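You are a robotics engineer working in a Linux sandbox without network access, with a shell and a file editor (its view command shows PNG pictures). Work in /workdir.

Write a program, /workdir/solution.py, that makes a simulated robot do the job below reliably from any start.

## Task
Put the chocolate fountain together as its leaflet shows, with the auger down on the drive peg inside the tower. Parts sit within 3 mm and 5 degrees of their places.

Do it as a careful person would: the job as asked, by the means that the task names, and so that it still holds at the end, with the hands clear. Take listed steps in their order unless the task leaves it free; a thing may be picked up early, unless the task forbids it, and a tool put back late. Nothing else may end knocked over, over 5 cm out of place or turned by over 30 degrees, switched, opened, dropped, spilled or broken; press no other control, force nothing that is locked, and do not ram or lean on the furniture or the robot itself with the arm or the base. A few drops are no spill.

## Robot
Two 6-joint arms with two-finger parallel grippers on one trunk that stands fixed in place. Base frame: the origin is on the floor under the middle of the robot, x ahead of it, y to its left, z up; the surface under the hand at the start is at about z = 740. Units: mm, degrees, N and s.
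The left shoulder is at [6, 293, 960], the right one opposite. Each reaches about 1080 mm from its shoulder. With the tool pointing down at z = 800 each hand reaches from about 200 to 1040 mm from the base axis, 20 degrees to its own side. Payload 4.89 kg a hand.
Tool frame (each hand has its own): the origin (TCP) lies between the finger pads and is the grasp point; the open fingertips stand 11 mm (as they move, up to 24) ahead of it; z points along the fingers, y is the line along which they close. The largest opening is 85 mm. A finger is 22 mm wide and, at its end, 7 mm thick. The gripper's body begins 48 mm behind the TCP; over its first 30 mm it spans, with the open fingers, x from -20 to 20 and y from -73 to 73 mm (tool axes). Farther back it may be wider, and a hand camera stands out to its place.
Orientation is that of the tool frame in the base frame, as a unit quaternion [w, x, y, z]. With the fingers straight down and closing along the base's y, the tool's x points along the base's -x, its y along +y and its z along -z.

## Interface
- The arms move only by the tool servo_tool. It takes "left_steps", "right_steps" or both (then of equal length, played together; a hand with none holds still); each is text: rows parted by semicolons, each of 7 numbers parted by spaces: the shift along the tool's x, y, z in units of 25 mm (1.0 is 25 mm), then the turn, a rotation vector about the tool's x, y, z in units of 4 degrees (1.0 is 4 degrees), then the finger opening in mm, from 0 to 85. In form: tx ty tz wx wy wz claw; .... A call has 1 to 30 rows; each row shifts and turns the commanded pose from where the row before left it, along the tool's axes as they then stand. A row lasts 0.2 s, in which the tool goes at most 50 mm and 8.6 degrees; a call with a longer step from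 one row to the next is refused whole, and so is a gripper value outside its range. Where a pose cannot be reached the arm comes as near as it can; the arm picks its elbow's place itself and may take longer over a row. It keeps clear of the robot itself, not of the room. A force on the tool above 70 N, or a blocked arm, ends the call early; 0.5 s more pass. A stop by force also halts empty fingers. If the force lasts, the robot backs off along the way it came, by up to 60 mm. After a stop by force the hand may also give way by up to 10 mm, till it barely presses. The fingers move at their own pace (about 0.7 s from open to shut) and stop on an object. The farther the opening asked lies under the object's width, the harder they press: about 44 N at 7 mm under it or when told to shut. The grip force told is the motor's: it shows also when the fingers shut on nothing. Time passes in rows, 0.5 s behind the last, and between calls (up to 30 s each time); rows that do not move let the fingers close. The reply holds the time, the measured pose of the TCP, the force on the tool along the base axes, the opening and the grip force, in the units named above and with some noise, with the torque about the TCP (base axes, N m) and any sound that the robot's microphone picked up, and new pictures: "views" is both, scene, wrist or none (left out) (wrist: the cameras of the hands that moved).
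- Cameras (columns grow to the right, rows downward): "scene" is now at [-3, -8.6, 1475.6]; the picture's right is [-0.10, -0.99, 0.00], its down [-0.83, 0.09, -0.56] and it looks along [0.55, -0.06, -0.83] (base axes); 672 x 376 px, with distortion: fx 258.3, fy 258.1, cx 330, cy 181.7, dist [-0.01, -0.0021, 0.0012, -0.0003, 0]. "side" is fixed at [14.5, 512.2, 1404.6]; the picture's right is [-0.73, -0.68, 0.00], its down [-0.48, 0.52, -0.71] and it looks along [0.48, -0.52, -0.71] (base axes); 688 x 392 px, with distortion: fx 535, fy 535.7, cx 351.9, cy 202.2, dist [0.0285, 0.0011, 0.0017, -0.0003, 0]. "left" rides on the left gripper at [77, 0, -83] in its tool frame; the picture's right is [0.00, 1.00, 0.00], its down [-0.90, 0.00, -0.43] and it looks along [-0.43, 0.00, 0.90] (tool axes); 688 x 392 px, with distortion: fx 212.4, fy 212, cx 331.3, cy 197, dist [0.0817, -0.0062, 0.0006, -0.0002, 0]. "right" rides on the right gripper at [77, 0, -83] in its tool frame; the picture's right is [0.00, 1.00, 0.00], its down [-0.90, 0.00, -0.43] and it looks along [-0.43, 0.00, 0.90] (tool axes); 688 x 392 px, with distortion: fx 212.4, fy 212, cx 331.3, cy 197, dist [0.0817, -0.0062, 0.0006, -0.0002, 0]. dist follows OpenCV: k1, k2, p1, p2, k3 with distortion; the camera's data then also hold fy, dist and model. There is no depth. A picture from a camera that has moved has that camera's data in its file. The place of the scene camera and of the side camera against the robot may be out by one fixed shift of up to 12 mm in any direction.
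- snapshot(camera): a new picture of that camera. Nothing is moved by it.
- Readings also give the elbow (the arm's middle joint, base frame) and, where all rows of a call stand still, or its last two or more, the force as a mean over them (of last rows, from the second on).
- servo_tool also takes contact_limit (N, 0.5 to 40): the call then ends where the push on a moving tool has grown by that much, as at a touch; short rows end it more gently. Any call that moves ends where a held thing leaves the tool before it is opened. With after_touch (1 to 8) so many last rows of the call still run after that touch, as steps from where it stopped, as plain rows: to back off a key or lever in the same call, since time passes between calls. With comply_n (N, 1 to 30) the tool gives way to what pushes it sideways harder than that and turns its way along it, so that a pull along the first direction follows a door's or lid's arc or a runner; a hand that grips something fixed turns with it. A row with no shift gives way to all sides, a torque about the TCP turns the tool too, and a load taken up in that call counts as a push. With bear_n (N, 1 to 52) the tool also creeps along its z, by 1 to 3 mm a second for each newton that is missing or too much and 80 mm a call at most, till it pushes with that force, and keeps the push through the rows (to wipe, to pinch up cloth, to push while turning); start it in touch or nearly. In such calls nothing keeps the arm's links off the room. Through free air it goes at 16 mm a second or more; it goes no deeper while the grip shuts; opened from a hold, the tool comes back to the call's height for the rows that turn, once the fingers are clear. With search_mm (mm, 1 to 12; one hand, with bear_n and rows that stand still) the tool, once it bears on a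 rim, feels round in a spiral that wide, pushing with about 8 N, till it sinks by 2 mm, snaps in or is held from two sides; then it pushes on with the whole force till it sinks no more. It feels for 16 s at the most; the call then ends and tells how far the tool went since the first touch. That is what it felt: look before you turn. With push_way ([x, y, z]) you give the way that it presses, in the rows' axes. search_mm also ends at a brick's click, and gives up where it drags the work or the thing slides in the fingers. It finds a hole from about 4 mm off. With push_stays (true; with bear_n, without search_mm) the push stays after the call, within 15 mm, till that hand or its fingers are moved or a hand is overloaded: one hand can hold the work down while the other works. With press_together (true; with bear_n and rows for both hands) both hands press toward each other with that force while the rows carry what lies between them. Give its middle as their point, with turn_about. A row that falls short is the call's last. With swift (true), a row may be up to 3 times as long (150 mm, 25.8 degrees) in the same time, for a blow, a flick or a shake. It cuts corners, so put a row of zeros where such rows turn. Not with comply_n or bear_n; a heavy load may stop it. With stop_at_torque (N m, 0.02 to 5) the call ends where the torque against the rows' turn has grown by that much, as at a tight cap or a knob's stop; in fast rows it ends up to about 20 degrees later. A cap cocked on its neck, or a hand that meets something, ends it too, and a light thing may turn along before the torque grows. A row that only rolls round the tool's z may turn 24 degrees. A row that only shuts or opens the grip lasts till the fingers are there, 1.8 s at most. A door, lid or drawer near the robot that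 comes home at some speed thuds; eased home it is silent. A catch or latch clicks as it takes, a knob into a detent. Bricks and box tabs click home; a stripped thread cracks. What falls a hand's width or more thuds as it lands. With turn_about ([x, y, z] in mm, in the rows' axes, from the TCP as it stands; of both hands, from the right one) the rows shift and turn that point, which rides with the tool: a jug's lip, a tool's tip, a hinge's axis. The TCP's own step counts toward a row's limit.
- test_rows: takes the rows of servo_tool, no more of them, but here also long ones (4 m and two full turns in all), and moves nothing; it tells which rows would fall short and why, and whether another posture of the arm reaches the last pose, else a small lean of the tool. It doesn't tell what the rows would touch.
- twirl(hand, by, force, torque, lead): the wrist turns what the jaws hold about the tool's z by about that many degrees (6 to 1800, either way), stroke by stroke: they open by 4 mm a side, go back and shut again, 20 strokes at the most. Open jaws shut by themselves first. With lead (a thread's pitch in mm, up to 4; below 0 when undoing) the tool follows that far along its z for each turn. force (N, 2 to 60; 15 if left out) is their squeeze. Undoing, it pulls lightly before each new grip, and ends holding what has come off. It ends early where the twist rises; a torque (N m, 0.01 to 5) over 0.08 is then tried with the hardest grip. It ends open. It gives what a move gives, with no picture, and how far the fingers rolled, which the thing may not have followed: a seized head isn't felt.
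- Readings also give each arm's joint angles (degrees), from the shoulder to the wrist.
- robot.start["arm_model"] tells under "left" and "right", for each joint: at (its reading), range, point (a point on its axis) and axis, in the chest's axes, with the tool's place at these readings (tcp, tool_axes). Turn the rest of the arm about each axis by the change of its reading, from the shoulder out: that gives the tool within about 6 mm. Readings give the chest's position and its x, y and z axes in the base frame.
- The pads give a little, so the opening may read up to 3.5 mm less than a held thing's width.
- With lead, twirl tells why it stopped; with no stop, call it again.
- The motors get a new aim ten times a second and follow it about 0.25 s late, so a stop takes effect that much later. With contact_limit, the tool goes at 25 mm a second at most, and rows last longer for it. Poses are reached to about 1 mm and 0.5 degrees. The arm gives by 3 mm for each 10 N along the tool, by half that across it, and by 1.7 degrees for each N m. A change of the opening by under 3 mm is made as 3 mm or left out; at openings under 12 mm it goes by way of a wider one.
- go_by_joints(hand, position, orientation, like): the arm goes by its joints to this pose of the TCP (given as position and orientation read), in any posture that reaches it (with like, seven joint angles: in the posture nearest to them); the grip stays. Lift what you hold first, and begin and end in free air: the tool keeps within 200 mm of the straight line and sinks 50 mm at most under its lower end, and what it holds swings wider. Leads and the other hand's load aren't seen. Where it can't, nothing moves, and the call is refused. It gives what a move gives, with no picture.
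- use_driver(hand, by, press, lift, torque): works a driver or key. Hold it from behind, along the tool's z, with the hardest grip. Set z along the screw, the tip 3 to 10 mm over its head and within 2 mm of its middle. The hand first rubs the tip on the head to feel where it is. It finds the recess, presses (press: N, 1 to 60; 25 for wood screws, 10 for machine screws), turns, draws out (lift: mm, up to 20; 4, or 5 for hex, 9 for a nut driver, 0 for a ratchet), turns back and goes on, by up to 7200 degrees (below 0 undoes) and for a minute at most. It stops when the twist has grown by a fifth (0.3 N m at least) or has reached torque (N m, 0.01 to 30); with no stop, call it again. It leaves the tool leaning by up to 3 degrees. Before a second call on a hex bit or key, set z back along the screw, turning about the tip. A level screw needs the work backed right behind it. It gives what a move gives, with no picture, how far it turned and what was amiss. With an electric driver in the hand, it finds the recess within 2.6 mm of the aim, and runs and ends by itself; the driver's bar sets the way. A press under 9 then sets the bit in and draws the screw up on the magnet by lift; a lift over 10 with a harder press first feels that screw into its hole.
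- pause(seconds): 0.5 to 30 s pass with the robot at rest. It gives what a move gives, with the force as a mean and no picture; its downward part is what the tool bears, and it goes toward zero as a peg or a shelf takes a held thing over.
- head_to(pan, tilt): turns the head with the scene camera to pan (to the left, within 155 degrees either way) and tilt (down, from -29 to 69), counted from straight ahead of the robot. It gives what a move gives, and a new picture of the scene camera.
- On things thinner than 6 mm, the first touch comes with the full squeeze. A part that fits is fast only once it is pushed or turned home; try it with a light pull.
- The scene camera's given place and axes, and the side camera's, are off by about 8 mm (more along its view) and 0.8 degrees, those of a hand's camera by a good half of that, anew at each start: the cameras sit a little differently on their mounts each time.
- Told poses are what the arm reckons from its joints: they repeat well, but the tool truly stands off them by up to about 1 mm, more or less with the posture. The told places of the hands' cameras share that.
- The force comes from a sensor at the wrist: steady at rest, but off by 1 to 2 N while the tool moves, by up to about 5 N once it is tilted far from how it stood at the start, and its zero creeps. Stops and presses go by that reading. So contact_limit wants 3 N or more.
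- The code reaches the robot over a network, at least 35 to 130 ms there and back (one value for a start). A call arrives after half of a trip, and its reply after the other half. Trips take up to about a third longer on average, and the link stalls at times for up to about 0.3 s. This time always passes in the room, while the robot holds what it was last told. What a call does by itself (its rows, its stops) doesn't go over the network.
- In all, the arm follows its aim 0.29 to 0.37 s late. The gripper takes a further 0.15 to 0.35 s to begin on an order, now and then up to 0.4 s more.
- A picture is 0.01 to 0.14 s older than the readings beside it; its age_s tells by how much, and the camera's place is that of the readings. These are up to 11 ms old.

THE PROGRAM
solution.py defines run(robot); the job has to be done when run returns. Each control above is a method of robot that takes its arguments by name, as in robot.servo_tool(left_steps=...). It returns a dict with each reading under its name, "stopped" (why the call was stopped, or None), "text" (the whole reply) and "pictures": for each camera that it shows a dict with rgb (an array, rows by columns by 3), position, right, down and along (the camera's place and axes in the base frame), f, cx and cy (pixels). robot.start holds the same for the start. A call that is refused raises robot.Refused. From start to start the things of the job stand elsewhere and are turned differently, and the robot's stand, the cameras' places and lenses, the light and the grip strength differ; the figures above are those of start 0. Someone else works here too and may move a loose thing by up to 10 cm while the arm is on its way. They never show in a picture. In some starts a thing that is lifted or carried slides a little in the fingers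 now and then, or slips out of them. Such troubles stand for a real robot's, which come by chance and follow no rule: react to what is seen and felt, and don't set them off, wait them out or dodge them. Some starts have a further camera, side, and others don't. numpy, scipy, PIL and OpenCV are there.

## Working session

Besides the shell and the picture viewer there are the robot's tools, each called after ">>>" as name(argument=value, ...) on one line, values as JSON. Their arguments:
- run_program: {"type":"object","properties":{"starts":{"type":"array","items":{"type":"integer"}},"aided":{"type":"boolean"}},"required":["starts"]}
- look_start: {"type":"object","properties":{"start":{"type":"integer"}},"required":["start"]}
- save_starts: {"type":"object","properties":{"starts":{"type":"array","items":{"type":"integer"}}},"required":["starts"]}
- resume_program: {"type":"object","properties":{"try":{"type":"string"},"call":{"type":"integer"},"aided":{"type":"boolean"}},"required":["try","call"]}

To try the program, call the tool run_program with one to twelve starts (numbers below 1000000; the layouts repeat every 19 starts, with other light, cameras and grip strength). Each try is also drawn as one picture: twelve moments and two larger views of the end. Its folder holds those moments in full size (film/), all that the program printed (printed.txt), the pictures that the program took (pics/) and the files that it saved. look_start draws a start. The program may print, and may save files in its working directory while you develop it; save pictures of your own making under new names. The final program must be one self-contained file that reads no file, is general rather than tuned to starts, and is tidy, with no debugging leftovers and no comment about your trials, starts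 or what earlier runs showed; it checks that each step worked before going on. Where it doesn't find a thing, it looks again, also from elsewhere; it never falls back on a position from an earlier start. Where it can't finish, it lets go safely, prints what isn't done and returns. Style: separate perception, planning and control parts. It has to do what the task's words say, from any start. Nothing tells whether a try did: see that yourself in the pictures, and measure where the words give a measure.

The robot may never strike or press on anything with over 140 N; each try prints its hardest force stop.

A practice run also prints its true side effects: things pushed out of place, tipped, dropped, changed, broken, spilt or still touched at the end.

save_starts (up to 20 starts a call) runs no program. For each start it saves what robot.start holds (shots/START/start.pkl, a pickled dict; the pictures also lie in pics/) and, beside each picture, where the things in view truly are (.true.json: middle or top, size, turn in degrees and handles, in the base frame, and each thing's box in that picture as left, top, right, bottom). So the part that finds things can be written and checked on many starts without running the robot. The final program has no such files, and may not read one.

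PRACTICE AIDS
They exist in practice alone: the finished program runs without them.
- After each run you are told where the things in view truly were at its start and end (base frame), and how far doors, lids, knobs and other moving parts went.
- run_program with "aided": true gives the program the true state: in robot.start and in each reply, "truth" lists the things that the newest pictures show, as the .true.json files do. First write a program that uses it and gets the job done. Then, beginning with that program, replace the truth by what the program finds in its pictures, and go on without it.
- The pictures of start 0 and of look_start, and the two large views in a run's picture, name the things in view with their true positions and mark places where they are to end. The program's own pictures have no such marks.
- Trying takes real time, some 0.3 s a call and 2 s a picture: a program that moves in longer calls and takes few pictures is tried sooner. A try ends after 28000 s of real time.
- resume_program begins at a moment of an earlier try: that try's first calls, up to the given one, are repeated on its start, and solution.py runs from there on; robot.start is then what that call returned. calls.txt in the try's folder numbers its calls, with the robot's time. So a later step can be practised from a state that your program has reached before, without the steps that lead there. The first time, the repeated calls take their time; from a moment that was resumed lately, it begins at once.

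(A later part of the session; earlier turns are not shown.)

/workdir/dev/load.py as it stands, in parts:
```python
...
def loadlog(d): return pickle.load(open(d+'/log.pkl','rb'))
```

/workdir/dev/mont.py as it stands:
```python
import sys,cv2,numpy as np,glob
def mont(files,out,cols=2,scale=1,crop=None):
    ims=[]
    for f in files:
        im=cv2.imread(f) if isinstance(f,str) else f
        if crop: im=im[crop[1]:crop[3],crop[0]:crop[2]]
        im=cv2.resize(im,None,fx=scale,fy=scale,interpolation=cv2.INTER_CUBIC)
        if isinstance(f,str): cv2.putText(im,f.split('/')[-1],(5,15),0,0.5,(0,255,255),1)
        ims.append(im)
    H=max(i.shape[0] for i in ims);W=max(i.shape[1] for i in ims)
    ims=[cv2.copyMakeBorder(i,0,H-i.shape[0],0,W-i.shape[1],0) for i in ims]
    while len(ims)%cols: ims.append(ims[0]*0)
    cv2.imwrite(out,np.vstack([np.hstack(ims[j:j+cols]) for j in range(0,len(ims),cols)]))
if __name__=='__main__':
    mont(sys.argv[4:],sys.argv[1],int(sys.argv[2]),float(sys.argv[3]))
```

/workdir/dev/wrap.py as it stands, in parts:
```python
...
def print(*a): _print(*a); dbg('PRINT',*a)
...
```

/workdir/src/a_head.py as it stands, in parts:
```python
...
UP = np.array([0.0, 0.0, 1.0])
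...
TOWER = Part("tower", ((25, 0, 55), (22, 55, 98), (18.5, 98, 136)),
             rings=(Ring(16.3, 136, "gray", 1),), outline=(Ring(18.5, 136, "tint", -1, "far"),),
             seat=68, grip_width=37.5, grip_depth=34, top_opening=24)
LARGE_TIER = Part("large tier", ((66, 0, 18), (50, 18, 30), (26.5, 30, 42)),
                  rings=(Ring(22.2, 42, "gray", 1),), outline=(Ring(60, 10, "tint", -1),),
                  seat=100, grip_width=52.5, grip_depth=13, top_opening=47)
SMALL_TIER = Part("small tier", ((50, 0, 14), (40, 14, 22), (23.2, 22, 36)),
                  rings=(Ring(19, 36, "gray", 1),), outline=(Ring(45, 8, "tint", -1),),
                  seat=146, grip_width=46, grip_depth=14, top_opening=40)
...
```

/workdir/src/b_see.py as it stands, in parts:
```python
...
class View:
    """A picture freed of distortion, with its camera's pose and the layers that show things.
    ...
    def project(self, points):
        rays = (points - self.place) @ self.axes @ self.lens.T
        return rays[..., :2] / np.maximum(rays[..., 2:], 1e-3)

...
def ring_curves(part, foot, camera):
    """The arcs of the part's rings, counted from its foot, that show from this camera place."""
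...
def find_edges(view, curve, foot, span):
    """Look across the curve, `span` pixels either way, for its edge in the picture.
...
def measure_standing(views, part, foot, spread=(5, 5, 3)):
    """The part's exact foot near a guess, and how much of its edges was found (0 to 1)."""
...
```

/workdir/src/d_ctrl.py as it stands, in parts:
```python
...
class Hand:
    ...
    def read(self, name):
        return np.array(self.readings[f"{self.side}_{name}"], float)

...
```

```bash
cd /workdir && cat src/e_job.py && cat dev/wrap.py dev/build.sh dev/load.py && ls runs dev
```

```text
# ======================================================================================
# The job
# ======================================================================================

TRIES = 8
CARRY_SPEED = 110.0
YAWS = np.arange(-165.0, 166.0, 15.0)
SURVEY_HEIGHT = 320.0
SURVEY_PLACES = ((-110, 230), (40, 280), (190, 230), (170, 0), (0, 0))
CALIBRATION_LOOKS = ((290, 0, 25), (225, 70, 25), (225, 0, 0), (225, -70, 25), (235, 0, 42),
                     (215, 0, 25))


class Job:
    """Keeps what is known of the table and takes the steps of the leaflet one by one."""

    def __init__(self, robot):
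        self.robot = robot
        readings = dict(robot.start)
        self.hands = [Hand(robot, side, readings) for side in ("left", "right")]
        self.base = None        # the base's foot
        self.front = self.wall = None
        self.clutter = None     # columns of things that are not parts of the fountain
        self.loose = {}         # the placements of the parts that are still to be fitted
        self.mistakes = []      # (part, place) of things that a close look showed not to be it
        self.fitted = []

    @property
    def table(self):
        return self.base[2]

    # ---- the room and ways through it

    def room(self, hand, without=None):
        cylinders = [(*self.base[:2], radius, self.table + part.seat + low,
                      self.table + part.seat + high)
                     for part in [BASE] + self.fitted for radius, low, high in part.solids]
        if self.clutter is None:
            cylinders.append((*self.base[:2], 2000, self.table, self.table + 145))
        else:
            cylinders += [(x, y, 6, self.table, top) for x, y, top in self.clutter]
        for part, (foot, axis) in self.loose.items():
            if part is without:
                continue
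            if axis[2] > 0.9:
                cylinders += [(*foot[:2], radius, foot[2] + low, foot[2] + high)
                              for radius, low, high in part.solids]
            else:
                cylinders += [(x, y, radius, self.table, z + radius)
                              for x, y, z, radius in part_spheres(part, Placement(foot, axis))]
        other = next(each for each in self.hands if each is not hand)
        return Room(self.table, self.wall, cylinders, other.body())

    def planner(self, hand, opening=None, without=None, load=np.zeros((0, 4))):
        opening = hand.order if opening is None else opening
        return Planner(hand.arm, self.room(hand, without), opening, load)

    def go(self, hand, goal, planner=None, speed=200.0):
        corners = (planner or self.planner(hand)).route(hand.pose, goal)
        if corners is None:
            raise Setback(f"there is no clear way for the {hand.side} arm")
        hand.follow(corners, speed)

    def go_to_first(self, hand, poses, gap=ROOMY):
        """Go to the first of the poses that has room and a way to it; tells whether one had."""
        planner = self.planner(hand)
        for pose in poses:
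            corners = planner.gaps(pose)[0] >= gap and planner.route(hand.pose, pose)
            if corners:
                hand.follow(corners)
                return True
        return False

    def park(self, hand):
        side = np.sign(hand.arm.root[1])
        self.go_to_first(hand, [pose_at([x, self.base[1] + side * out, self.table + 340])
                                for out in range(440, 190, -30) for x in (520, 620)], gap=35)

    # ---- looking around

    def find_base(self):
        """Find the base roughly, in the first pictures or else by turning the head."""
        pictures = self.robot.start["pictures"]
        views = [hand.view(hand.shoot(pictures.get(hand.side))) for hand in self.hands]
        views += [View(pictures["scene"])] if "scene" in pictures else []
        grid = Grid((600, 0), 600, 3)
        score, foot = find_standing(views, BASE, grid, NOMINAL_TABLE, slack=9)
        for pan in (0, -30, 30):
            if score < 0.3:
                views.append(View(self.robot.head_to(pan=pan, tilt=50)["pictures"]["scene"]))
                score, foot = find_standing(views, BASE, grid, NOMINAL_TABLE, slack=12)
        self.base = foot
        self.front, self.wall = table_edges(views, foot, self.table)

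    def sweep(self, hand, shift=0.0):
        """Pictures of this arm's half of the table, from over everything on it."""
        side, shots = np.sign(hand.arm.root[1]), []
        for ahead, out in SURVEY_PLACES:
            place = self.base + [ahead + shift, side * out, SURVEY_HEIGHT]
            inward = unit((np.array([520, side * 120, 0]) - place) * [1, 1, 0])
            if self.go_to_first(hand, [pose_at(place + step * inward) for step in range(0, 200, 20)]):
                shots.append(hand.shoot())
        return shots

    def calibrate(self, hand, first):
        """Learn how this hand's camera sits, and the base's exact place, from views of the base."""
        for _ in range(3):
            shots = []
            for distance, yaw, pitch in CALIBRATION_LOOKS:
                looks = [looking_at(self.base + 75 * UP, distance, yaw + extra, pitch)
                         for extra in (0, 35, -35, 90, -90)]
                if self.go_to_first(hand, looks):
                    shots.append(hand.shoot())
            views = [hand.view(shot) for shot in shots]
            _, guess = find_standing(views, BASE, Grid(self.base, 250, 2), self.table, slack=3)
            foot, share, mount = calibrate_mount(views, guess)
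            if len(views) >= 4 and share > 0.85:
                hand.mount = mount
                if first or apart(foot, self.base) > 4:
                    self.base = foot
                else:
                    hand.offset = foot - self.base
                return shots
            self.base = guess
        raise Setback("the base was not made out")

    def track_base(self, views):
        """Find the base anew by its bowl's rim; tells whether it has been moved."""
        foot, share = measure_standing(views, BOWL, self.base, (5, 5, 0.1))
        if share < 0.6:
            _, guess = find_standing(views, BOWL, Grid(self.base, 240, 2), self.table)
            foot, share = measure_standing(views, BOWL, guess, (5, 5, 0.1))
            if share < 0.6:
                raise Setback("the base was not made out")
        shifted = apart(foot, self.base) > 2.0
        if shifted:
            self.base[:2] = foot[:2]
        return shifted

    def survey(self, calibrating=False, shift=0.0):
        """Look the table over with both hands and take stock of what is on it."""
        views = []
        for hand in self.hands:
            shots = self.sweep(hand, shift)
            if calibrating:
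                _, self.base = find_standing([hand.view(shot) for shot in shots], BASE,
                                             Grid((600, 0), 600, 3), self.table, slack=4) \
                    if hand is self.hands[0] else (None, self.base)
                shots += self.calibrate(hand, first=hand is self.hands[0])
            self.park(hand)
            views += [hand.view(shot) for shot in shots]
        self.track_base(views)
        self.front, self.wall = table_edges(views, self.base, self.table)
        columns = map_clutter(views, self.base, self.table, self.front, self.wall)
        self.loose = find_parts(views, [part for part in LEAFLET_ORDER if part not in self.fitted],
                                self.base, self.front, self.wall, self.mistakes)
        for part, placement in [(BASE, Placement(self.base)), *self.loose.items()]:
            columns = columns[off_axis(columns, part, placement) > part.radius + 20]
        self.clutter = columns

    # ---- taking a standing part

    def choose(self, options, what, least=3.0):
        """Of (planner, poses, result) options, the result of the one with the most merit."""
        best, best_merit = None, -np.inf
        for planner, poses, result in options:
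            gap, merit = planner.merit(poses)
            merit -= 0.01 * apart(np.atleast_2d(poses)[0], planner.arm.root)
            if gap >= least and merit > best_merit:
                best, best_merit = result, merit
        if best is None:
            raise Setback(f"there is no room to {what}")
        return best

    def hands_for_fountain(self):
        """The hands that reach over the fountain."""
        high = self.base + 340 * UP
        return [hand for hand in self.hands
                if hand.arm.solve(pose_at(high, hand.arm.bearing(high))[None])[0][0] > 0]

    def look_down(self, hand, place, z):
        """A view from straight over the place, with the TCP at height z or as near as there is room."""
        yaws = sorted(YAWS, key=lambda yaw: abs(yaw - hand.pose[3]))
        if not self.go_to_first(hand, [camera_over(place, z + rise, yaw)
                                       for rise in (0, 50, 100, 150) for yaw in yaws]):
            raise Setback("there is no room to look closely")
        return hand.view()

    def take(self, part):
        """Grip a standing part from above. Returns the hand and the TCP's height over the foot."""
        foot = self.loose[part].foot
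        opening = min(WIDEST, part.grip_width + 30)
        grip_height = part.height - part.grip_depth + finger_reach(part.grip_width)
        hover_height = part.height + 55
        options = []
        for hand in self.hands_for_fountain():
            planner = self.planner(hand, opening, without=part)
            options += [(planner, between(pose_at(foot + grip_height * UP, yaw),
                                          pose_at(foot + hover_height * UP, yaw), 35), (hand, yaw))
                        for yaw in YAWS]
        hand, yaw = self.choose(options, f"take the {part.name}")
        hand.order = opening
        views = [self.look_down(hand, foot, foot[2] + hover_height)]
        if part is not AUGER:
            _, foot = find_standing(views, part, Grid(foot, part.radius + 25, 1.5), foot[2])
        foot = self.recognise(views, part, foot)
        hover = pose_at(foot + hover_height * UP, yaw)
        self.go(hand, hover)
        foot = self.recognise(views + [hand.view()], part, foot)
        grip = pose_at(foot + grip_height * UP, yaw)
        if hand.feel(moved(grip, 3 * UP)):
            raise Setback(f"the fingers met something beside the {part.name}")
        hand.settle(grip)
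        self.clasp(hand, part, part.grip_width)
        return hand, hand.pose[2] - foot[2]

    def recognise(self, views, part, guess):
        foot, share = measure_standing(views, part, guess)
        if share < 0.7:
            if len(views) == 1:
                self.mistakes.append((part, guess))
            raise Setback(f"the {part.name} is not where it was seen")
        self.loose[part] = Placement(foot)
        return foot

    @staticmethod
    def clasp(hand, part, width):
        hand.grip(0)
        if abs(hand.opening - width) > 4.5:
            raise Setback(f"the {part.name} is not well in the fingers")

    # ---- fitting it

    def bring_over(self, hand, part, held):
        """Carry the part to just over the fountain. Returns the pose in which it is seated."""
        planner = self.planner(hand, hand.opening, without=part,
                               load=part_spheres(part, Placement(np.array([0, 0, held]), -UP)))
        top = max(each.seat + each.height for each in [BASE] + self.fitted)
        seat, hover = (part.seat + held) * UP, (top + 32 + held) * UP
        swings = (-40, 0, 40) if part is AUGER else (0,)
        yaw = self.choose([(planner, [pose_at(self.base + height, yaw + swing)
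                                      for height in (seat + 15 * UP, hover) for swing in swings], yaw)
                           for yaw in YAWS], "reach the fountain", least=0.0)
        for _ in range(4):
            self.go(hand, pose_at(self.base + hover, yaw), planner, CARRY_SPEED)
            view = hand.view()
            view.hide(part, hand.pose[:3] - held * UP)
            if not self.track_base([view]):
                hand.settle(pose_at(self.base + hover, yaw))
                return pose_at(self.base + seat, yaw)
        raise Setback("the base does not stay in one place")

    def lower(self, hand, part, seat):
        """Lower the held part onto its seat, feeling its way where it catches."""
        floor = self.table + TOWER.seat + TOWER.height - 44 if TOWER in self.fitted else -np.inf
        goal = at_height(seat, max(seat[2] - 3, floor))
        for _ in range(3):
            if not hand.feel(goal) or hand.pose[2] < goal[2] + 22:
                return
            hand.stand_still(bear_n=8, search_mm=4)
            goal[:2] = hand.pose[:2]
        raise Setback(f"the {part.name} does not go on")

    def twist_home(self, hand, seat):
        """Turn the auger under a light push until its socket drops onto the peg's flats."""
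        if hand.pose[2] > seat[2] + 2:
            start = hand.pose
            hand._play(between(start, start + [0, 0, 0, 66, 0, 0], angle=2.4), bear_n=5,
                       stop_at_torque=0.1)
            hand.feel(at_height(hand.pose, seat[2] - 3))

    def let_go(self, hand, width):
        hand.grip(min(WIDEST, width + 22))
        top = self.table + TOWER.seat + TOWER.height + CROWN.height
        hand.follow([at_height(hand.pose, max(hand.pose[2], top + 25))], CARRY_SPEED)

    def feel_top(self, hand, part):
        """How far the part's top stands over its place on the fountain, by touch (None: no part)."""
        hand.grip(part.top_opening)
        on_top = pose_at(self.base + (part.seat + part.height + finger_reach(part.top_opening)) * UP,
                         hand.pose[3])
        hand.settle(at_height(on_top, hand.pose[2]))
        touched = (hand.feel(moved(on_top, 16 * UP), 4)
                   or hand.feel(moved(on_top, -7 * UP), 4, step=2))
        excess = hand.pose[2] - on_top[2]
        top = self.table + TOWER.seat + TOWER.height + CROWN.height
        hand.follow([at_height(on_top, max(hand.pose[2], top) + 45)], CARRY_SPEED)
        return excess if touched else None

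    def fit(self, part):
        if part not in self.loose:
            raise Setback(f"the {part.name} was not found")
        hand, held = self.take(part)
        seat = self.bring_over(hand, part, held)
        self.lower(hand, part, seat)
        if part is AUGER:
            self.twist_home(hand, seat)
        self.let_go(hand, part.grip_width)
        excess = self.feel_top(hand, part)
        print(part.name, "excess", excess)
        if excess is None or abs(excess) > 2.5:
            raise Setback(f"the {part.name} is not on its seat")
        del self.loose[part]
        self.fitted.append(part)
        self.park(hand)

    def withdraw(self):
        """Open the hands and take them up and aside."""
        for hand in self.hands:
            hand.grip(min(WIDEST, max(hand.opening + 22, hand.order)))
            hand.follow([at_height(hand.pose, max(hand.pose[2], self.table + 270))], CARRY_SPEED)
            self.park(hand)

    def run(self):
        self.find_base()
        for hand in self.hands[::-1]:
            self.park(hand)
        self.survey(calibrating=True)
        for part in LEAFLET_ORDER:
            for _ in range(3):
                try:
                    self.fit(part)
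                    break
                except Setback as setback:
                    print(f"{part.name}: {setback}")
                    self.withdraw()
                    self.survey()
            else:
                return


def run(robot):
    Job(robot).run()

# ---- development logging (never part of the final program)
import pickle as _pk, time as _time, traceback as _tb
_f=open('dbg.txt','w'); _log=[]
np.set_printoptions(suppress=True,linewidth=250,precision=2)
def dbg(*a): _f.write(' '.join(str(x) for x in a)+'\n'); _f.flush()
_print=print
def print(*a): _print(*a); dbg('PRINT',*a)
def said(r): return [l for l in r['text'].split('\n') if l and not l.startswith(('t:','left_','right_','chest','head','left joints','right joints'))]
class _Spy:
    def __init__(s,r): s.r=r; s.start=r.start; s.Refused=r.Refused; s.n=0; s.state=dict(r.start); s.keep(r.start,'start')
    def keep(s,rep,tag):
        for c,p in (rep.get('pictures') or {}).items():
            _log.append(dict(tag=tag,cam=c,pic=p,state={k:v for k,v in s.state.items() if k not in('pictures','arm_model')}))
    def __getattr__(s,name):
        def call(**kw):
            rep=getattr(s.r,name)(**kw); s.n+=1
            if name=='test_rows': dbg(s.n,name,rep.get('text')); return rep
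            s.state.update(rep); fr=_tb.extract_stack()[:-1]; tag='/'.join(x.name for x in fr[-5:] if x.name not in('_play','run','call','<module>','_run','<listcomp>'))
            s.keep(rep,'%d %s'%(s.n,tag))
            h='left' if 'left_steps' in kw or kw.get('camera')=='left' else 'right'
            o={k:v for k,v in kw.items() if not k.endswith('_steps')}
            dbg(s.n,'t',rep.get('t'),tag,h[0],o or '',rep.get(h+'_position'),'w',rep.get(h+'_grip_width'),'F',rep.get(h+'_wrist_force'),rep.get(h+'_wrist_torque') if o and 'camera' not in o else '',('#%d'%(len(_log)-1)) if rep.get('pictures') else '',(rep.get('stopped') or '')[:60],said(rep) if o and 'camera' not in o and 'contact_limit' not in o else '')
            return rep
        return call
def _show(x):
    if isinstance(x,(tuple,list)): return '('+','.join(_show(y) for y in x[:4])+')'
    if isinstance(x,Part): return x.name
    if isinstance(x,(float,np.floating)): return '%.2f'%x
    if isinstance(x,np.ndarray): return str(x) if x.size<8 else 'arr'
    if isinstance(x,(int,bool,str)) or x is None: return str(x)
    return '.'
def _trace(name):
    g=globals(); f=g.get(name)
    if f is None: return
    def w(*a,**k):
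        r=f(*a,**k); dbg('   ',name,_show([x for x in a if isinstance(x,(Part,np.ndarray))][:2]),'->',_show(r)); return r
    g[name]=w
for _n in('measure_standing','calibrate_mount','find_lying','table_edges','find_standing','find_base'): _trace(_n)
_run=run
def run(robot):
    try: _run(_Spy(robot))
    except Exception: dbg(_tb.format_exc()); raise
    finally: _pk.dump(_log,open('log.pkl','wb'))
#!/bin/sh
cd /workdir; cat src/[a-y]_*.py > solution.py
[ "$1" = final ] || cat $2 dev/wrap.py >> solution.py
python -m py_compile solution.py
import glob,pickle,sys,time,os
sys.path.insert(0,'/workdir/dev')
exec(''.join(open(f).read() for f in sorted(glob.glob('/workdir/src/[a-y]_*.py'))))
from mont import mont
np.set_printoptions(suppress=True,linewidth=200,precision=2)
NAMES={'base':'chocolate fountain base','auger':'white auger','tower':'fountain tower','large tier':'large fountain tier','small tier':'small fountain tier','crown':'fountain crown'}
def mkview(l,mount=np.zeros(6)):
    c=l['cam']
    if c in('left','right'): return View(l['pic'],np.array(l['state'][c+'_position'],float),min(85,l['state'][c+'_grip_width']),mount)
    return View(l['pic'])
def truth(l):
    return {k:t for t in l['state'].get('truth',[]) for k,n in NAMES.items() if n==t['name']}
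def loadlog(d): return pickle.load(open(d+'/log.pkl','rb'))
dev:
build.sh
e1.py
e2.py
e3.py
e4.py
e5.py
lib0.py
lib1.py
load.py
mont.py
showlog.py
v1.py
v2.py
v3.py
v4.py
v5.py
vis0.py
wrap.py

runs:
002_start1
003_start0
004_start0
005_start0
006_start1
006_start2
006_start3
006_start4
006_start5
006_start6
007_start13
007_start15
007_start16
008_start0
008_start1
009_start0
009_start1
```

View /workdir/start0/pics/000_side.png

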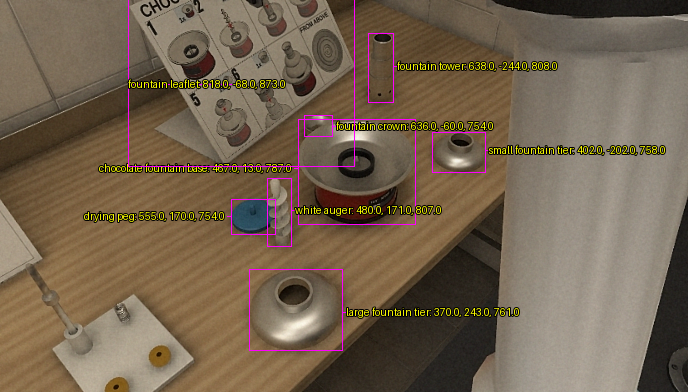

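```bash
cd /workdir && ls runs/009_start0 runs/009_start0/film | head -40; cat runs/009_start0/printed.txt; grep -v 'sweep/\|calibrate/' runs/009_start0/dbg.txt | cut -c1-170 | head -120; cat shots/5/pics/000_scene.true.json | head -c 1500
```

```text
runs/009_start0:
calls.txt
dbg.txt
film
film.png
log.pkl
pics
printed.txt
solution.py

runs/009_start0/film:
00_0s.png
01_17s.png
02_34s.png
03_55s.png
04_83s.png
05_104s.png
06_134s.png
07_166s.png
08_200s.png
09_235s.png
10_279s.png
11_326s.png
auger excess 0.7704186468350827
tower excess 0.9010189558324555
large tier excess 0.9768241479155222
small tier excess 0.9738741442489527
crown: the crown is not where it was seen
Traceback (most recent call last):
  File "solution.py", line 1124, in run
    self.fit(part)
    ~~~~~~~~^^^^^^
  File "solution.py", line 1095, in fit
    hand, held = self.take(part)
                 ~~~~~~~~~^^^^^^
  File "solution.py", line 1011, in take
    foot = self.recognise(views + [hand.view()], part, foot)
  File "solution.py", line 1024, in recognise
    raise Setback(f"the {part.name} is not where it was seen")
<run_path>.Setback: the crown is not where it was seen

During handling of the above exception, another exception occurred:

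Traceback (most recent call last):
  File "solution.py", line 1177, in run
    try: _run(_Spy(robot))
         ~~~~^^^^^^^^^^^^^
  File "solution.py", line 1135, in run
    Job(robot).run()
    ~~~~~~~~~~~~~~^^
  File "solution.py", line 1129, in run
    self.survey()
    ~~~~~~~~~~~^^
  File "solution.py", line 954, in survey
    self.track_base(views)
    ~~~~~~~~~~~~~~~^^^^^^^
  File "solution.py", line 936, in track_base
    raise Setback("the base was not made out")
<run_path>.Setback: the base was not made out
    find_standing (base) -> (0.66,[474.  21. 740.])
    table_edges ([474.  21. 740.]) -> (284.00,-574.00)
1 t 2.1 park/go_to_first/follow r  [519.5, -329.3, 1080.1] w 85.2 F [0.5, -0.3, -0.4]    
2 t 5.5 park/go_to_first/follow l  [519.4, 461.2, 1080.4] w 85.2 F [0.0, 0.0, 0.1]    
    find_standing (base) -> (0.69,[471.  12. 740.])
    find_standing (base) -> (0.72,[471.  12. 740.])
    calibrate_mount ([471.  12. 740.]) -> ([467.91  12.55 739.21],0.99,[-2.06 -0.18 -4.78 -0.15  0.22 -0.09])
25 t 38.8 survey/park/go_to_first/follow l  [519.2, 453.8, 1078.1] w 85.2 F [0.4, -0.2, -0.2]    
    find_standing (base) -> (0.75,[467.91  12.55 739.21])
    calibrate_mount ([467.91  12.55 739.21]) -> ([467.61  13.   739.59],0.99,[-0.48  1.66  0.78 -0.12 -0.12 -0.  ])
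48 t 70.8 survey/park/go_to_first/follow r  [520.7, -336.8, 1080.1] w 85.2 F [-0.1, 0.6, -0.2]    
    measure_standing (bowl,[467.91  12.55 739.21]) -> ([467.95  12.59 739.49],0.74)
    table_edges ([467.91  12.55 739.21]) -> (287.91,-572.45)
    find_standing (large tier) -> (0.92,[371.91 240.55 739.21])
    find_standing (small tier) -> (0.89,[ 403.91 -201.45  739.21])
    find_standing (tower) -> (0.70,[ 639.91 -243.45  739.21])
    find_standing (crown) -> (0.86,[635.91 -59.45 739.21])
    find_standing (auger) -> (0.81,[475.91 172.55 739.21])
49 t 82.5 take/look_down/go_to_first/follow l  [553.1, 173.3, 927.2] w 44.0 F [0.1, 0.7, 0.2]    
50 t None fit/take/look_down/view/shoot l {'camera': 'left'} None w None F None  #26  
    measure_standing (auger,[475.91 172.55 739.21]) -> ([481.64 171.01 737.9 ],0.98)
51 t 84.4 fit/take/go/follow l  [481.2, 170.8, 926.8] w 44.0 F [0.6, 0.4, -0.1]    
52 t None fit/take/view/shoot l {'camera': 'left'} None w None F None  #27  
    measure_standing (auger,[481.64 171.01 737.9 ]) -> ([481.63 171.1  739.78],0.94)
53 t 87.5 fit/take/feel l {'contact_limit': 5.0} [481.4, 170.9, 879.9] w 44.0 F [0.1, 0.6, 0.8] [-0.08, 0.01, 0.01]   
54 t 88.6 fit/take/settle l  [481.1, 170.5, 876.4] w 44.0 F [0.3, 0.3, 0.2]    
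55 t 89.7 fit/take/settle l  [482.4, 171.6, 877.5] w 44.0 F [0.0, 0.0, 0.0]    
56 t 90.8 fit/take/settle l  [481.2, 170.6, 876.5] w 44.0 F [-0.2, 0.4, 0.4]    
57 t 92.7 fit/take/clasp/grip l  [481.2, 170.6, 876.6] w 13.6 F [-0.2, 0.0, 0.0]    
58 t 97.3 fit/bring_over/go/follow l  [468.3, 12.5, 1001.9] w 13.6 F [0.1, 0.7, 0.0]    
59 t None fit/bring_over/view/shoot l {'camera': 'left'} None w None F None  #28  
    measure_standing (bowl,[467.91  12.55 739.21]) -> ([468.07  12.41 740.17],1.00)
60 t 98.7 fit/bring_over/settle l  [468.3, 12.6, 1002.0] w 13.6 F [0.3, 0.4, -0.1]    
61 t 99.8 fit/bring_over/settle l  [468.3, 12.6, 1002.0] w 13.6 F [0.2, 0.7, -0.2]    
62 t 100.9 fit/bring_over/settle l  [467.2, 12.6, 1002.2] w 13.6 F [0.5, 0.4, 0.1]    
63 t 103.8 fit/lower/feel l {'contact_limit': 5.0} [467.6, 12.1, 959.8] w 13.6 F [0.2, 0.1, 1.2] [0.02, 0.05, 0.0]  stopped in row 11 (left hand): the force on the tool c
64 t 106.9 fit/twist_home l {'bear_n': 5, 'stop_at_torque': 0.1} [468.3, 12.7, 947.2] w 13.6 F [0.4, 0.4, 0.3] [-0.05, 0.0, -0.04]  stopped in row 13 (left hand): the tor
65 t 108.0 fit/twist_home/feel l {'contact_limit': 5.0} [468.4, 12.7, 947.2] w 13.6 F [0.1, 0.3, 0.8] [-0.04, -0.02, -0.04]  stopped in row 2 (left hand): the force on th
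66 t 109.9 fit/let_go/grip l  [468.3, 12.7, 947.2] w 36.4 F [-0.1, 0.3, 0.4]    
67 t 111.7 fit/let_go/follow l  [468.1, 12.7, 996.1] w 36.4 F [0.2, 0.4, -0.5]    
68 t 113.6 fit/feel_top/grip l  [468.1, 12.7, 996.1] w 0.0 F [-0.1, 0.3, -0.2]    
69 t 114.9 fit/feel_top/feel l {'contact_limit': 4} [468.2, 12.6, 981.2] w 0.0 F [0.0, 0.2, 0.3] [-0.01, -0.01, 0.02]   
70 t 117.5 fit/feel_top/feel l {'contact_limit': 4} [467.9, 12.9, 965.9] w 0.0 F [0.2, 0.8, 1.3] [-0.09, 0.01, 0.02]  stopped in row 10 (left hand): the force on the tool
71 t 119.3 fit/feel_top/follow l  [467.6, 11.9, 1016.2] w 0.0 F [0.0, 0.5, -0.2]    
PRINT auger excess 0.7704186468350827
72 t 122.8 fit/park/go_to_first/follow l  [518.8, 453.6, 1078.7] w 0.0 F [0.2, 0.4, 0.1]    
73 t 125.9 take/look_down/go_to_first/follow r  [678.1, -309.2, 930.7] w 68.4 F [0.1, 0.2, 0.2]    
74 t None fit/take/look_down/view/shoot r {'camera': 'right'} None w None F None  #29  
    find_standing (tower) -> (0.78,[ 638.41 -244.95  739.21])
    measure_standing (tower,[ 638.41 -244.95  739.21]) -> ([ 639.08 -245.71  739.4 ],1.00)
75 t 129.0 fit/take/go/follow r  [638.7, -245.6, 930.4] w 68.4 F [0.2, 0.1, -0.1]    
76 t None fit/take/view/shoot r {'camera': 'right'} None w None F None  #30  
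    measure_standing (tower,[ 639.08 -245.71  739.4 ]) -> ([ 639.07 -245.68  739.32],0.72)
77 t 132.5 fit/take/feel r {'contact_limit': 5.0} [638.7, -245.3, 866.5] w 68.4 F [-0.3, 0.0, 0.6] [-0.01, -0.05, 0.05]   
78 t 133.6 fit/take/settle r  [638.5, -245.5, 864.6] w 68.4 F [0.1, 0.3, 0.4]    
79 t 134.7 fit/take/settle r  [638.6, -245.4, 864.7] w 68.4 F [0.3, 0.3, 0.8]    
80 t 135.8 fit/take/settle r  [639.6, -245.5, 863.7] w 68.4 F [-0.2, 0.4, 0.5]    
81 t 137.8 fit/take/clasp/grip r  [639.6, -245.2, 863.7] w 37.6 F [0.1, 0.7, 0.2]    
82 t 144.8 fit/bring_over/go/follow r  [471.0, 7.3, 1120.0] w 37.6 F [0.5, 0.2, -1.3]    
83 t 146.3 fit/bring_over/go/follow r  [467.8, 12.7, 1098.5] w 37.6 F [-0.3, 0.7, -1.3]    
84 t None fit/bring_over/view/shoot r {'camera': 'right'} None w None F None  #31  
    measure_standing (bowl,[467.91  12.55 739.21]) -> ([468.23  11.82 741.65],1.00)
85 t 147.6 fit/bring_over/settle r  [467.7, 13.2, 1097.8] w 37.6 F [-0.1, 0.8, -1.3]    
86 t 148.7 fit/bring_over/settle r  [466.5, 13.2, 1097.6] w 37.6 F [0.4, 0.5, -1.4]    
87 t 149.8 fit/bring_over/settle r  [468.5, 13.0, 1097.6] w 37.6 F [-0.2, 0.5, -1.5]    
88 t 156.6 fit/lower/feel r {'contact_limit': 5.0} [468.5, 12.8, 947.1] w 37.6 F [1.0, 0.1, -1.3] [-0.02, 0.11, 0.03]   
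89 t 158.2 fit/lower/feel r {'contact_limit': 5.0} [468.6, 13.3, 931.7] w 37.6 F [0.1, 0.7, 0.7] [-0.02, 0.01, 0.04]  stopped in row 4 (right hand): the force on the tool
90 t 159.9 fit/let_go/grip r  [468.6, 13.3, 931.7] w 60.0 F [0.4, -0.2, 0.2]    
91 t 161.7 fit/let_go/follow r  [467.8, 12.7, 996.9] w 60.0 F [-0.1, -0.2, -0.5]    
92 t 163.6 fit/feel_top/grip r  [467.8, 12.7, 996.9] w 24.0 F [-0.1, -0.2, -0.5]    
93 t 164.7 fit/feel_top/settle r  [467.9, 12.7, 997.0] w 24.0 F [-0.2, -0.2, -0.7]    
94 t 165.8 fit/feel_top/settle r  [468.1, 14.1, 996.8] w 24.0 F [0.0, 0.4, -0.2]    
95 t 166.9 fit/feel_top/settle r  [467.6, 12.1, 996.5] w 24.0 F [-0.4, 0.6, 0.3]    
96 t 168.4 fit/feel_top/feel r {'contact_limit': 4} [466.9, 13.1, 983.2] w 24.0 F [-0.4, 0.4, 0.8] [-0.06, -0.06, 0.03]   
97 t 171.2 fit/feel_top/feel r {'contact_limit': 4} [467.3, 13.4, 968.2] w 24.0 F [-0.1, 0.3, 0.9] [-0.04, 0.0, 0.03]  stopped in row 11 (right hand): the force on the to
98 t 172.9 fit/feel_top/follow r  [467.8, 12.1, 1016.1] w 24.0 F [0.1, 0.4, -0.4]    
PRINT tower excess 0.9010189558324555
99 t 175.9 fit/park/go_to_first/follow r  [519.3, -336.1, 1082.2] w 24.0 F [0.1, 0.5, 0.5]    
100 t 182.7 take/look_down/go_to_first/follow r  [448.8, 241.1, 835.4] w 83.2 F [-0.4, 0.0, 0.5]    
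101 t None fit/take/look_down/view/shoot r {'camera': 'right'} None w None F None  #32  
    find_standing (large tier) -> (0.82,[371.91 243.55 739.21])
    measure_standing (large tier,[371.91 243.55 739.21]) -> ([371.9  242.68 737.89],1.00)
102 t 185.8 fit/take/go/follow r  [371.2, 243.3, 835.4] w 83.2 F [0.2, 0.0, -0.1]    
103 t None fit/take/view/shoot r {'camera': 'right'} None w None F None  #33  
    measure_standing (large tier,[371.9  242.68 737.89]) -> ([371.88 242.71 737.92],0.71)
104 t 188.5 fit/take/feel r {'contact_limit': 5.0} [372.2, 243.1, 790.5] w 83.2 F [-0.4, 0.3, 0.3] [-0.03, -0.05, 0.05]   
105 t 189.6 fit/take/settle r  [371.0, 243.2, 787.2] w 83.2 F [-0.3, 0.4, 0.0]    
106 t 190.7 fit/take/settle r  [372.0, 242.6, 787.0] w 83.2 F [-0.3, 0.2, -0.1]    
107 t 191.8 fit/take/settle r  [371.0, 244.1, 788.3] w 83.2 F [-0.7, 0.0, 0.4]    
108 t 193.9 fit/take/clasp/grip r  [370.6, 243.6, 788.8] w 52.0 F [1.0, 0.1, 1.5]    
109 t 200.3 fit/bring_over/go/follow r  [469.1, 13.3, 1026.1] w 51.6 F [0.1, 1.4, -1.0]    
110 t None fit/bring_over/view/shoot r {'camera': 'right'} None w None F None  #34  
    measure_standing (bowl,[467.91  12.55 739.21]) -> ([468.12  12.32 739.22],0.68)
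111 t 201.6 fit/bring_over/settle r  [467.1, 13.5, 1026.4] w 51.6 F [0.2, 1.0, -1.0]    
112 t 202.7 fit/bring_over/settle r  [467.0, 13.7, 1025.9] w 51.6 F [-0.1, 0.8, -0.6]    
113 t 203.8 fit/bring_over/settle r  [468.2, 12.5, 1026.1] w 51.6 F [-0.3, 0.1, -1.0]    
114 t 209.8 fit/lower/feel r {'contact_limit': 5.0} [467.8, 12.9, 898.9] w 51.6 F [-0.6, 0.6, -0.5] [-0.03, -0.07, 0.04]   
115 t 211.5 fit/let_go/grip r  [467.9, 12.8, 899.0] w 74.8 F [-0.7, 0.4, 0.6]    
116 t 213.6 fit/let_go/follow r  [467.6, 13.2, 996.0] w 74.8 F [-0.2, 0.1, -0.3]    
117 t 215.3 fit/feel_top/grip r  [467.6, 13.2, 996.0] w 46.8 F [-0.1, 0.2, -0.1]    
118 t 216.4 fit/feel_top/settle r  [467.6, 13.3, 996.0] w 46.8 F [0.0, 0.6, -0.3]    
119 t 217.5 fit/feel_top/settle r  [467.5, 13.3, 996.0] w 46.8 F [-0.1, 0.5, -0.5]    
120 t 218.7 fit/feel_top/settle r  [467.6, 12.2, 996.0] w 46.8 F [0.0, 0.5, 0.2]    
121 t 222.6 fit/feel_top/feel r {'contact_limit': 4} [467.9, 12.3, 918.9] w 46.8 F [-0.5, 0.5, 0.6] [-0.08, -0.06, 0.04]   
122 t 225.4 fit/feel_top/feel r {'contact_limit': 4} [466.8, 13.1, 903.8] w 46.8 F [-0.5, 0.4, 1.2] [-0.03, -0.02, 0.04]  stopped in row 11 (right hand): the force on the
123 t 227.7 fit/feel_top/follow r  [467.7, 12.9, 1016.8] w 46.8 F [-0.6, 0.4, 0.2]    
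PRINT large tier excess 0.9768241479155222
124 t 230.7 fit/park/go_to_first/follow r  [519.5, -336.5, 1079.4] w 46.8 F [0.1, 0.5, -0.4]    
125 t 233.7 take/look_down/go_to_first/follow r  [480.1, -201.0, 830.5] w 76.0 F [-0.5, -0.1, 0.8]    
126 t None fit/take/look_down/view/shoot r {'camera': 'right'} None w None F None  #35  
    find_standing (small tier) -> (0.85,[ 403.91 -201.45  739.21])
    measure_standing (small tier,[ 403.91 -201.45  739.21]) -> ([ 403.63 -201.56  739.69],1.00)
127 t 235.4 fit/take/go/follow r  [403.0, -201.3, 831.2] w 76.0 F [0.3, 0.1, -0.2]    
128 t None fit/take/view/shoot r {'camera': 'right'} None w None F None  #36  
    measure_standing (small tier,[ 403.63 -201.56  739.69]) -> ([ 403.55 -201.52  739.14],0.90)
129 t 238.2 fit/take/feel r {'contact_limit': 5.0} [403.1, -201.1, 786.3] w 76.0 F [0.0, 0.1, 0.3] [-0.02, -0.01, 0.04]   
130 t 239.5 fit/take/settle r  [402.9, -201.1, 782.9] w 76.0 F [-0.1, 0.2, 0.6]    
131 t 241.4 fit/take/clasp/grip r  [403.0, -201.1, 783.4] w 46.4 F [-0.2, 0.3, 3.2]    
132 t 247.6 fit/bring_over/go/follow r  [466.0, 13.8, 1019.1] w 46.0 F [0.0, -0.2, -0.8]    
133 t None fit/bring_over/view/shoot r {'camera': 'right'} None w None F None  #37  
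{"time_s": 0.0, "things": [{"name": "chocolate fountain base", "centre": [583.0, -30.0, 787.0], "size": [188.0, 188.0, 94.0], "yaw": -88.0, "tilt": 0, "foot_top_z": [740.0, 834.0], "box": [327, 136, 385, 190]}, {"name": "white auger", "centre": [669.0, 207.0, 754.0], "size": [31.0, 31.0, 134.0], "yaw": 51.0, "tilt": 90, "foot_top_z": [734.0, 775.0], "box": [277, 137, 307, 159]}, {"name": "fountain tower", "centre": [691.0, -195.0, 808.0], "size": [50.0, 50.0, 136.0], "yaw": -126.0, "tilt": 0, "foot_top_z": [740.0, 876.0], "box": [391, 124, 412, 160]}, {"name": "large fountain tier", "centre": [550.0, 249.0, 761.0], "size": [132.0, 132.0, 42.0], "yaw": -99.0, "tilt": 0, "foot_top_z": [740.0, 782.0], "box": [255, 159, 293, 190]}, {"name": "small fountain tier", "centre": [512.0, -267.0, 758.0], "size": [100.0, 100.0, 36.0], "yaw": -64.0, "tilt": 0, "foot_top_z": [740.0, 776.0], "box": [407, 183, 437, 209]}, {"name": "fountain crown", "centre": [696.0, -343.0, 754.0], "size": [56.0, 56.0, 28.0], "yaw": 128.0, "tilt": 0, "foot_top_z": [740.0, 768.0], "box": [430, 147, 447, 162]}, {"name": "drying peg", "centre": [655.0, 120.0, 754.0], "size": [72.0, 72.0, 28.0], "yaw": -90.0, "tilt": 0, "foot_top_z": [740.0, 768.0], "box": [304, 147, 324, 163]}, {"name": "brass thumb nut", "centre": [535.0, 370.0, 756.0], "size": [26.0, 26.0, 13.0], "yaw": 90.0, "tilt": 0, "foot_top_z": [750.0, 763.0], "box": [234, 168, 242, 176]}, {"name": "piston rod", "centre": [625.0, 430.0, 838.0], "size": [
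```

```bash
cd /workdir && cat > /tmp/h1.py <<'EOF'
exec(open('/workdir/dev/load.py').read())
L=loadlog('runs/009_start0')
mr=np.array([-0.48,1.66,0.78,-0.12,-0.12,0]); off=np.array([467.61,13,739.59])-np.array([467.91,12.55,739.21])
def mv(i):
    l=L[i]; return View(l['pic'],np.array(l['state']['right_position'],float)-off,min(85,l['state']['right_grip_width']),mr)
for a,b,part,g in((29,30,TOWER,[639.08,-245.7,739.4]),(32,33,LARGE_TIER,[371.9,242.68,737.9]),(35,36,SMALL_TIER,[403.6,-201.5,739.7])):
    g=np.array(g)
    for i in (a,b):
        v=mv(i); print(part.name,i,measure_standing([v],part,g),measure_standing([v],part,g,(5,5,0.1)))
        c=ring_curves(part,g,v.place)[0]
        pts,px,ac,n=find_edges(v,c,g,3)
        print('  n',n,len(pts),np.round(((v.project(g+pts)-px)*ac).sum(1),1))
        print('  ang',np.round(np.degrees(np.arctan2(pts[:,1],pts[:,0]))))
    ims=[]
for i,part,g in((30,TOWER,[639.08,-245.7,739.4]),(33,LARGE_TIER,[371.9,242.68,737.9]),(36,SMALL_TIER,[403.6,-201.5,739.7])):
    v=mv(i); g=np.array(g); im=np.clip(v.layers['gray']*128,0,255).astype(np.uint8); im=cv2.cvtColor(im,cv2.COLOR_GRAY2BGR)
    c=v.project(g+part.height*UP).astype(int); x0,y0=c[0]-50,c[1]-50
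    im=cv2.resize(im[y0:y0+100,x0:x0+100],None,fx=5,fy=5,interpolation=cv2.INTER_CUBIC)
    for p in v.project(g+ring_curves(part,g,v.place)[0].points): cv2.circle(im,(int((p[0]-x0+.5)*5),int((p[1]-y0+.5)*5)),1,(0,0,255),-1)
    ims.append(im)
cv2.imwrite('/tmp/h1.png',np.hstack(ims))
EOF
python /tmp/h1.py
```

```text
tower 29 (array([ 639.08, -245.72,  739.4 ]), np.float64(1.0)) (array([ 639.08, -245.72,  739.4 ]), np.float64(1.0))
  n 72 72 [ 0.  -0.  -0.   0.1  0.1  0.  -0.  -0.   0.1  0.1  0.  -0.1  0.   0.  -0.   0.   0.   0.  -0.   0.   0.   0.   0.  -0.   0.  -0.1  0.   0.1  0.  -0.1 -0.   0.   0.   0.  -0.   0.   0.  -0.1 -0.
  0.   0.1  0.1  0.1  0.   0.  -0.  -0.1 -0.1 -0.  -0.1 -0.  -0.  -0.  -0.  -0.  -0.  -0.  -0.1 -0.1 -0.  -0.1 -0.1 -0.1 -0.1  0.   0.  -0.   0.   0.   0.   0.   0. ]
  ang [   0.    5.   10.   15.   20.   25.   30.   35.   40.   45.   50.   55.   60.   65.   70.   75.   80.   85.   90.   95.  100.  105.  110.  115.  120.  125.  130.  135.  140.  145.  150.  155.  160.
  165.  170.  175.  180. -175. -170. -165. -160. -155. -150. -145. -140. -135. -130. -125. -120. -115. -110. -105. -100.  -95.  -90.  -85.  -80.  -75.  -70.  -65.  -60.  -55.  -50.  -45.  -40.  -35.
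  -30.  -25.  -20.  -15.  -10.   -5.]
tower 30 (array([ 639.2 , -244.18,  738.07]), np.float64(1.0)) (array([ 638.67, -244.2 ,  739.38]), np.float64(1.0))
  n 45 45 [-1.3 -1.4 -1.6 -1.7 -1.8 -1.9 -1.9 -2.  -2.1 -2.  -1.9 -1.9 -1.9 -1.8 -1.7 -1.6 -1.4 -1.3 -1.1 -1.  -0.9 -0.8 -0.5 -0.2  0.   0.1  0.1  0.3  0.6  0.8  1.   1.2  1.4  1.5  1.7  1.8  2.   2.1  2.2
  2.2  2.3  2.4  2.4  2.3  2.3]
  ang [  70.   75.   80.   85.   90.   95.  100.  105.  110.  115.  120.  125.  130.  135.  140.  145.  150.  155.  160.  165.  170.  175.  180. -175. -170. -165. -160. -155. -150. -145. -140. -135. -130.
 -125. -120. -115. -110. -105. -100.  -95.  -90.  -85.  -80.  -75.  -70.]
large tier 32 (array([371.9 , 242.69, 737.88]), np.float64(1.0)) (array([371.9 , 242.69, 737.9 ]), np.float64(1.0))
  n 72 72 [-0.1 -0.1  0.   0.1  0.  -0.   0.   0.1  0.1 -0.   0.   0.  -0.1  0.1 -0.   0.   0.1  0.2 -0.   0.   0.  -0.  -0.  -0.  -0.1 -0.  -0.1 -0.  -0.1 -0.1 -0.   0.  -0.1 -0.1 -0.1  0.1  0.2  0.1 -0.
 -0.  -0.   0.   0.   0.  -0.1  0.1  0.1  0.1  0.   0.1  0.   0.   0.2  0.2  0.2  0.1  0.1 -0.1 -0.  -0.  -0.1 -0.  -0.1 -0.  -0.  -0.  -0.  -0.  -0.  -0.  -0.  -0.1]
  ang [   0.    5.   10.   15.   20.   25.   30.   35.   40.   45.   50.   55.   60.   65.   70.   75.   80.   85.   90.   95.  100.  105.  110.  115.  120.  125.  130.  135.  140.  145.  150.  155.  160.
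  165.  170.  175.  180. -175. -170. -165. -160. -155. -150. -145. -140. -135. -130. -125. -120. -115. -110. -105. -100.  -95.  -90.  -85.  -80.  -75.  -70.  -65.  -60.  -55.  -50.  -45.  -40.  -35.
  -30.  -25.  -20.  -15.  -10.   -5.]
large tier 33 (array([370.91, 243.96, 737.96]), np.float64(1.0)) (array([370.92, 243.98, 737.9 ]), np.float64(1.0))
  n 49 49 [ 1.2 -1.9 -2.  -2.1 -2.2 -2.2 -2.1 -2.1 -2.  -1.9 -1.7 -1.3 -1.3 -1.2 -1.  -0.8 -0.7 -0.6 -0.5 -0.4 -0.   0.2  0.3  0.4  0.5  0.7  1.   1.3  1.5  1.6  1.6  1.8  2.   2.   2.2  2.2  2.3  2.2  2.4
  2.5  2.6  2.3  2.1  1.9  1.8  1.7  1.6  1.5  1.3]
  ang [   0.  120.  125.  130.  135.  140.  145.  150.  155.  160.  165.  170.  175.  180. -175. -170. -165. -160. -155. -150. -145. -140. -135. -130. -125. -120. -115. -110. -105. -100.  -95.  -90.  -85.
  -80.  -75.  -70.  -65.  -60.  -55.  -50.  -45.  -40.  -35.  -30.  -25.  -20.  -15.  -10.   -5.]
small tier 35 (array([ 403.63, -201.55,  739.69]), np.float64(1.0)) (array([ 403.63, -201.55,  739.7 ]), np.float64(1.0))
  n 72 72 [ 0.1  0.   0.  -0.  -0.  -0.  -0.   0.   0.1  0.1  0.   0.   0.   0.   0.1  0.1  0.   0.  -0.   0.  -0.1  0.1  0.1  0.1  0.1  0.1  0.1  0.2  0.2  0.1  0.1  0.1  0.2  0.1  0.1  0.1  0.   0.1  0.
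  0.1  0.1  0.   0.   0.  -0.   0.  -0.   0.  -0.  -0.  -0.   0.  -0.2 -0.2 -0.1 -0.2 -0.2 -0.1 -0.1 -0.1 -0.1 -0.1 -0.1 -0.2 -0.1 -0.2 -0.  -0.1 -0.1 -0.  -0.   0. ]
  ang [   0.    5.   10.   15.   20.   25.   30.   35.   40.   45.   50.   55.   60.   65.   70.   75.   80.   85.   90.   95.  100.  105.  110.  115.  120.  125.  130.  135.  140.  145.  150.  155.  160.
  165.  170.  175.  180. -175. -170. -165. -160. -155. -150. -145. -140. -135. -130. -125. -120. -115. -110. -105. -100.  -95.  -90.  -85.  -80.  -75.  -70.  -65.  -60.  -55.  -50.  -45.  -40.  -35.
  -30.  -25.  -20.  -15.  -10.   -5.]
small tier 36 (array([ 402.58, -201.49,  739.41]), np.float64(1.0)) (array([ 402.48, -201.52,  739.69]), np.float64(1.0))
  n 45 45 [ 0.2  0.1  0.  -0.2 -0.3 -0.4 -0.6 -0.7 -0.6 -0.7 -1.  -1.1 -1.2 -1.2 -1.3 -1.4 -1.5 -1.6 -1.5 -1.6 -1.6 -1.7 -1.6 -1.6 -1.4 -1.3 -1.2 -1.1 -1.  -0.9 -0.8 -0.7 -0.6 -0.4 -0.3 -0.1  0.2  0.2  0.1
  0.2  0.4  0.5  0.6  0.7  0.9]
  ang [  85.   90.   95.  100.  105.  110.  115.  120.  125.  130.  135.  140.  145.  150.  155.  160.  165.  170.  175.  180. -175. -170. -165. -160. -155. -150. -145. -140. -135. -130. -125. -120. -115.
 -110. -105. -100.  -95.  -90.  -85.  -80.  -75.  -70.  -65.  -60.  -55.]
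```

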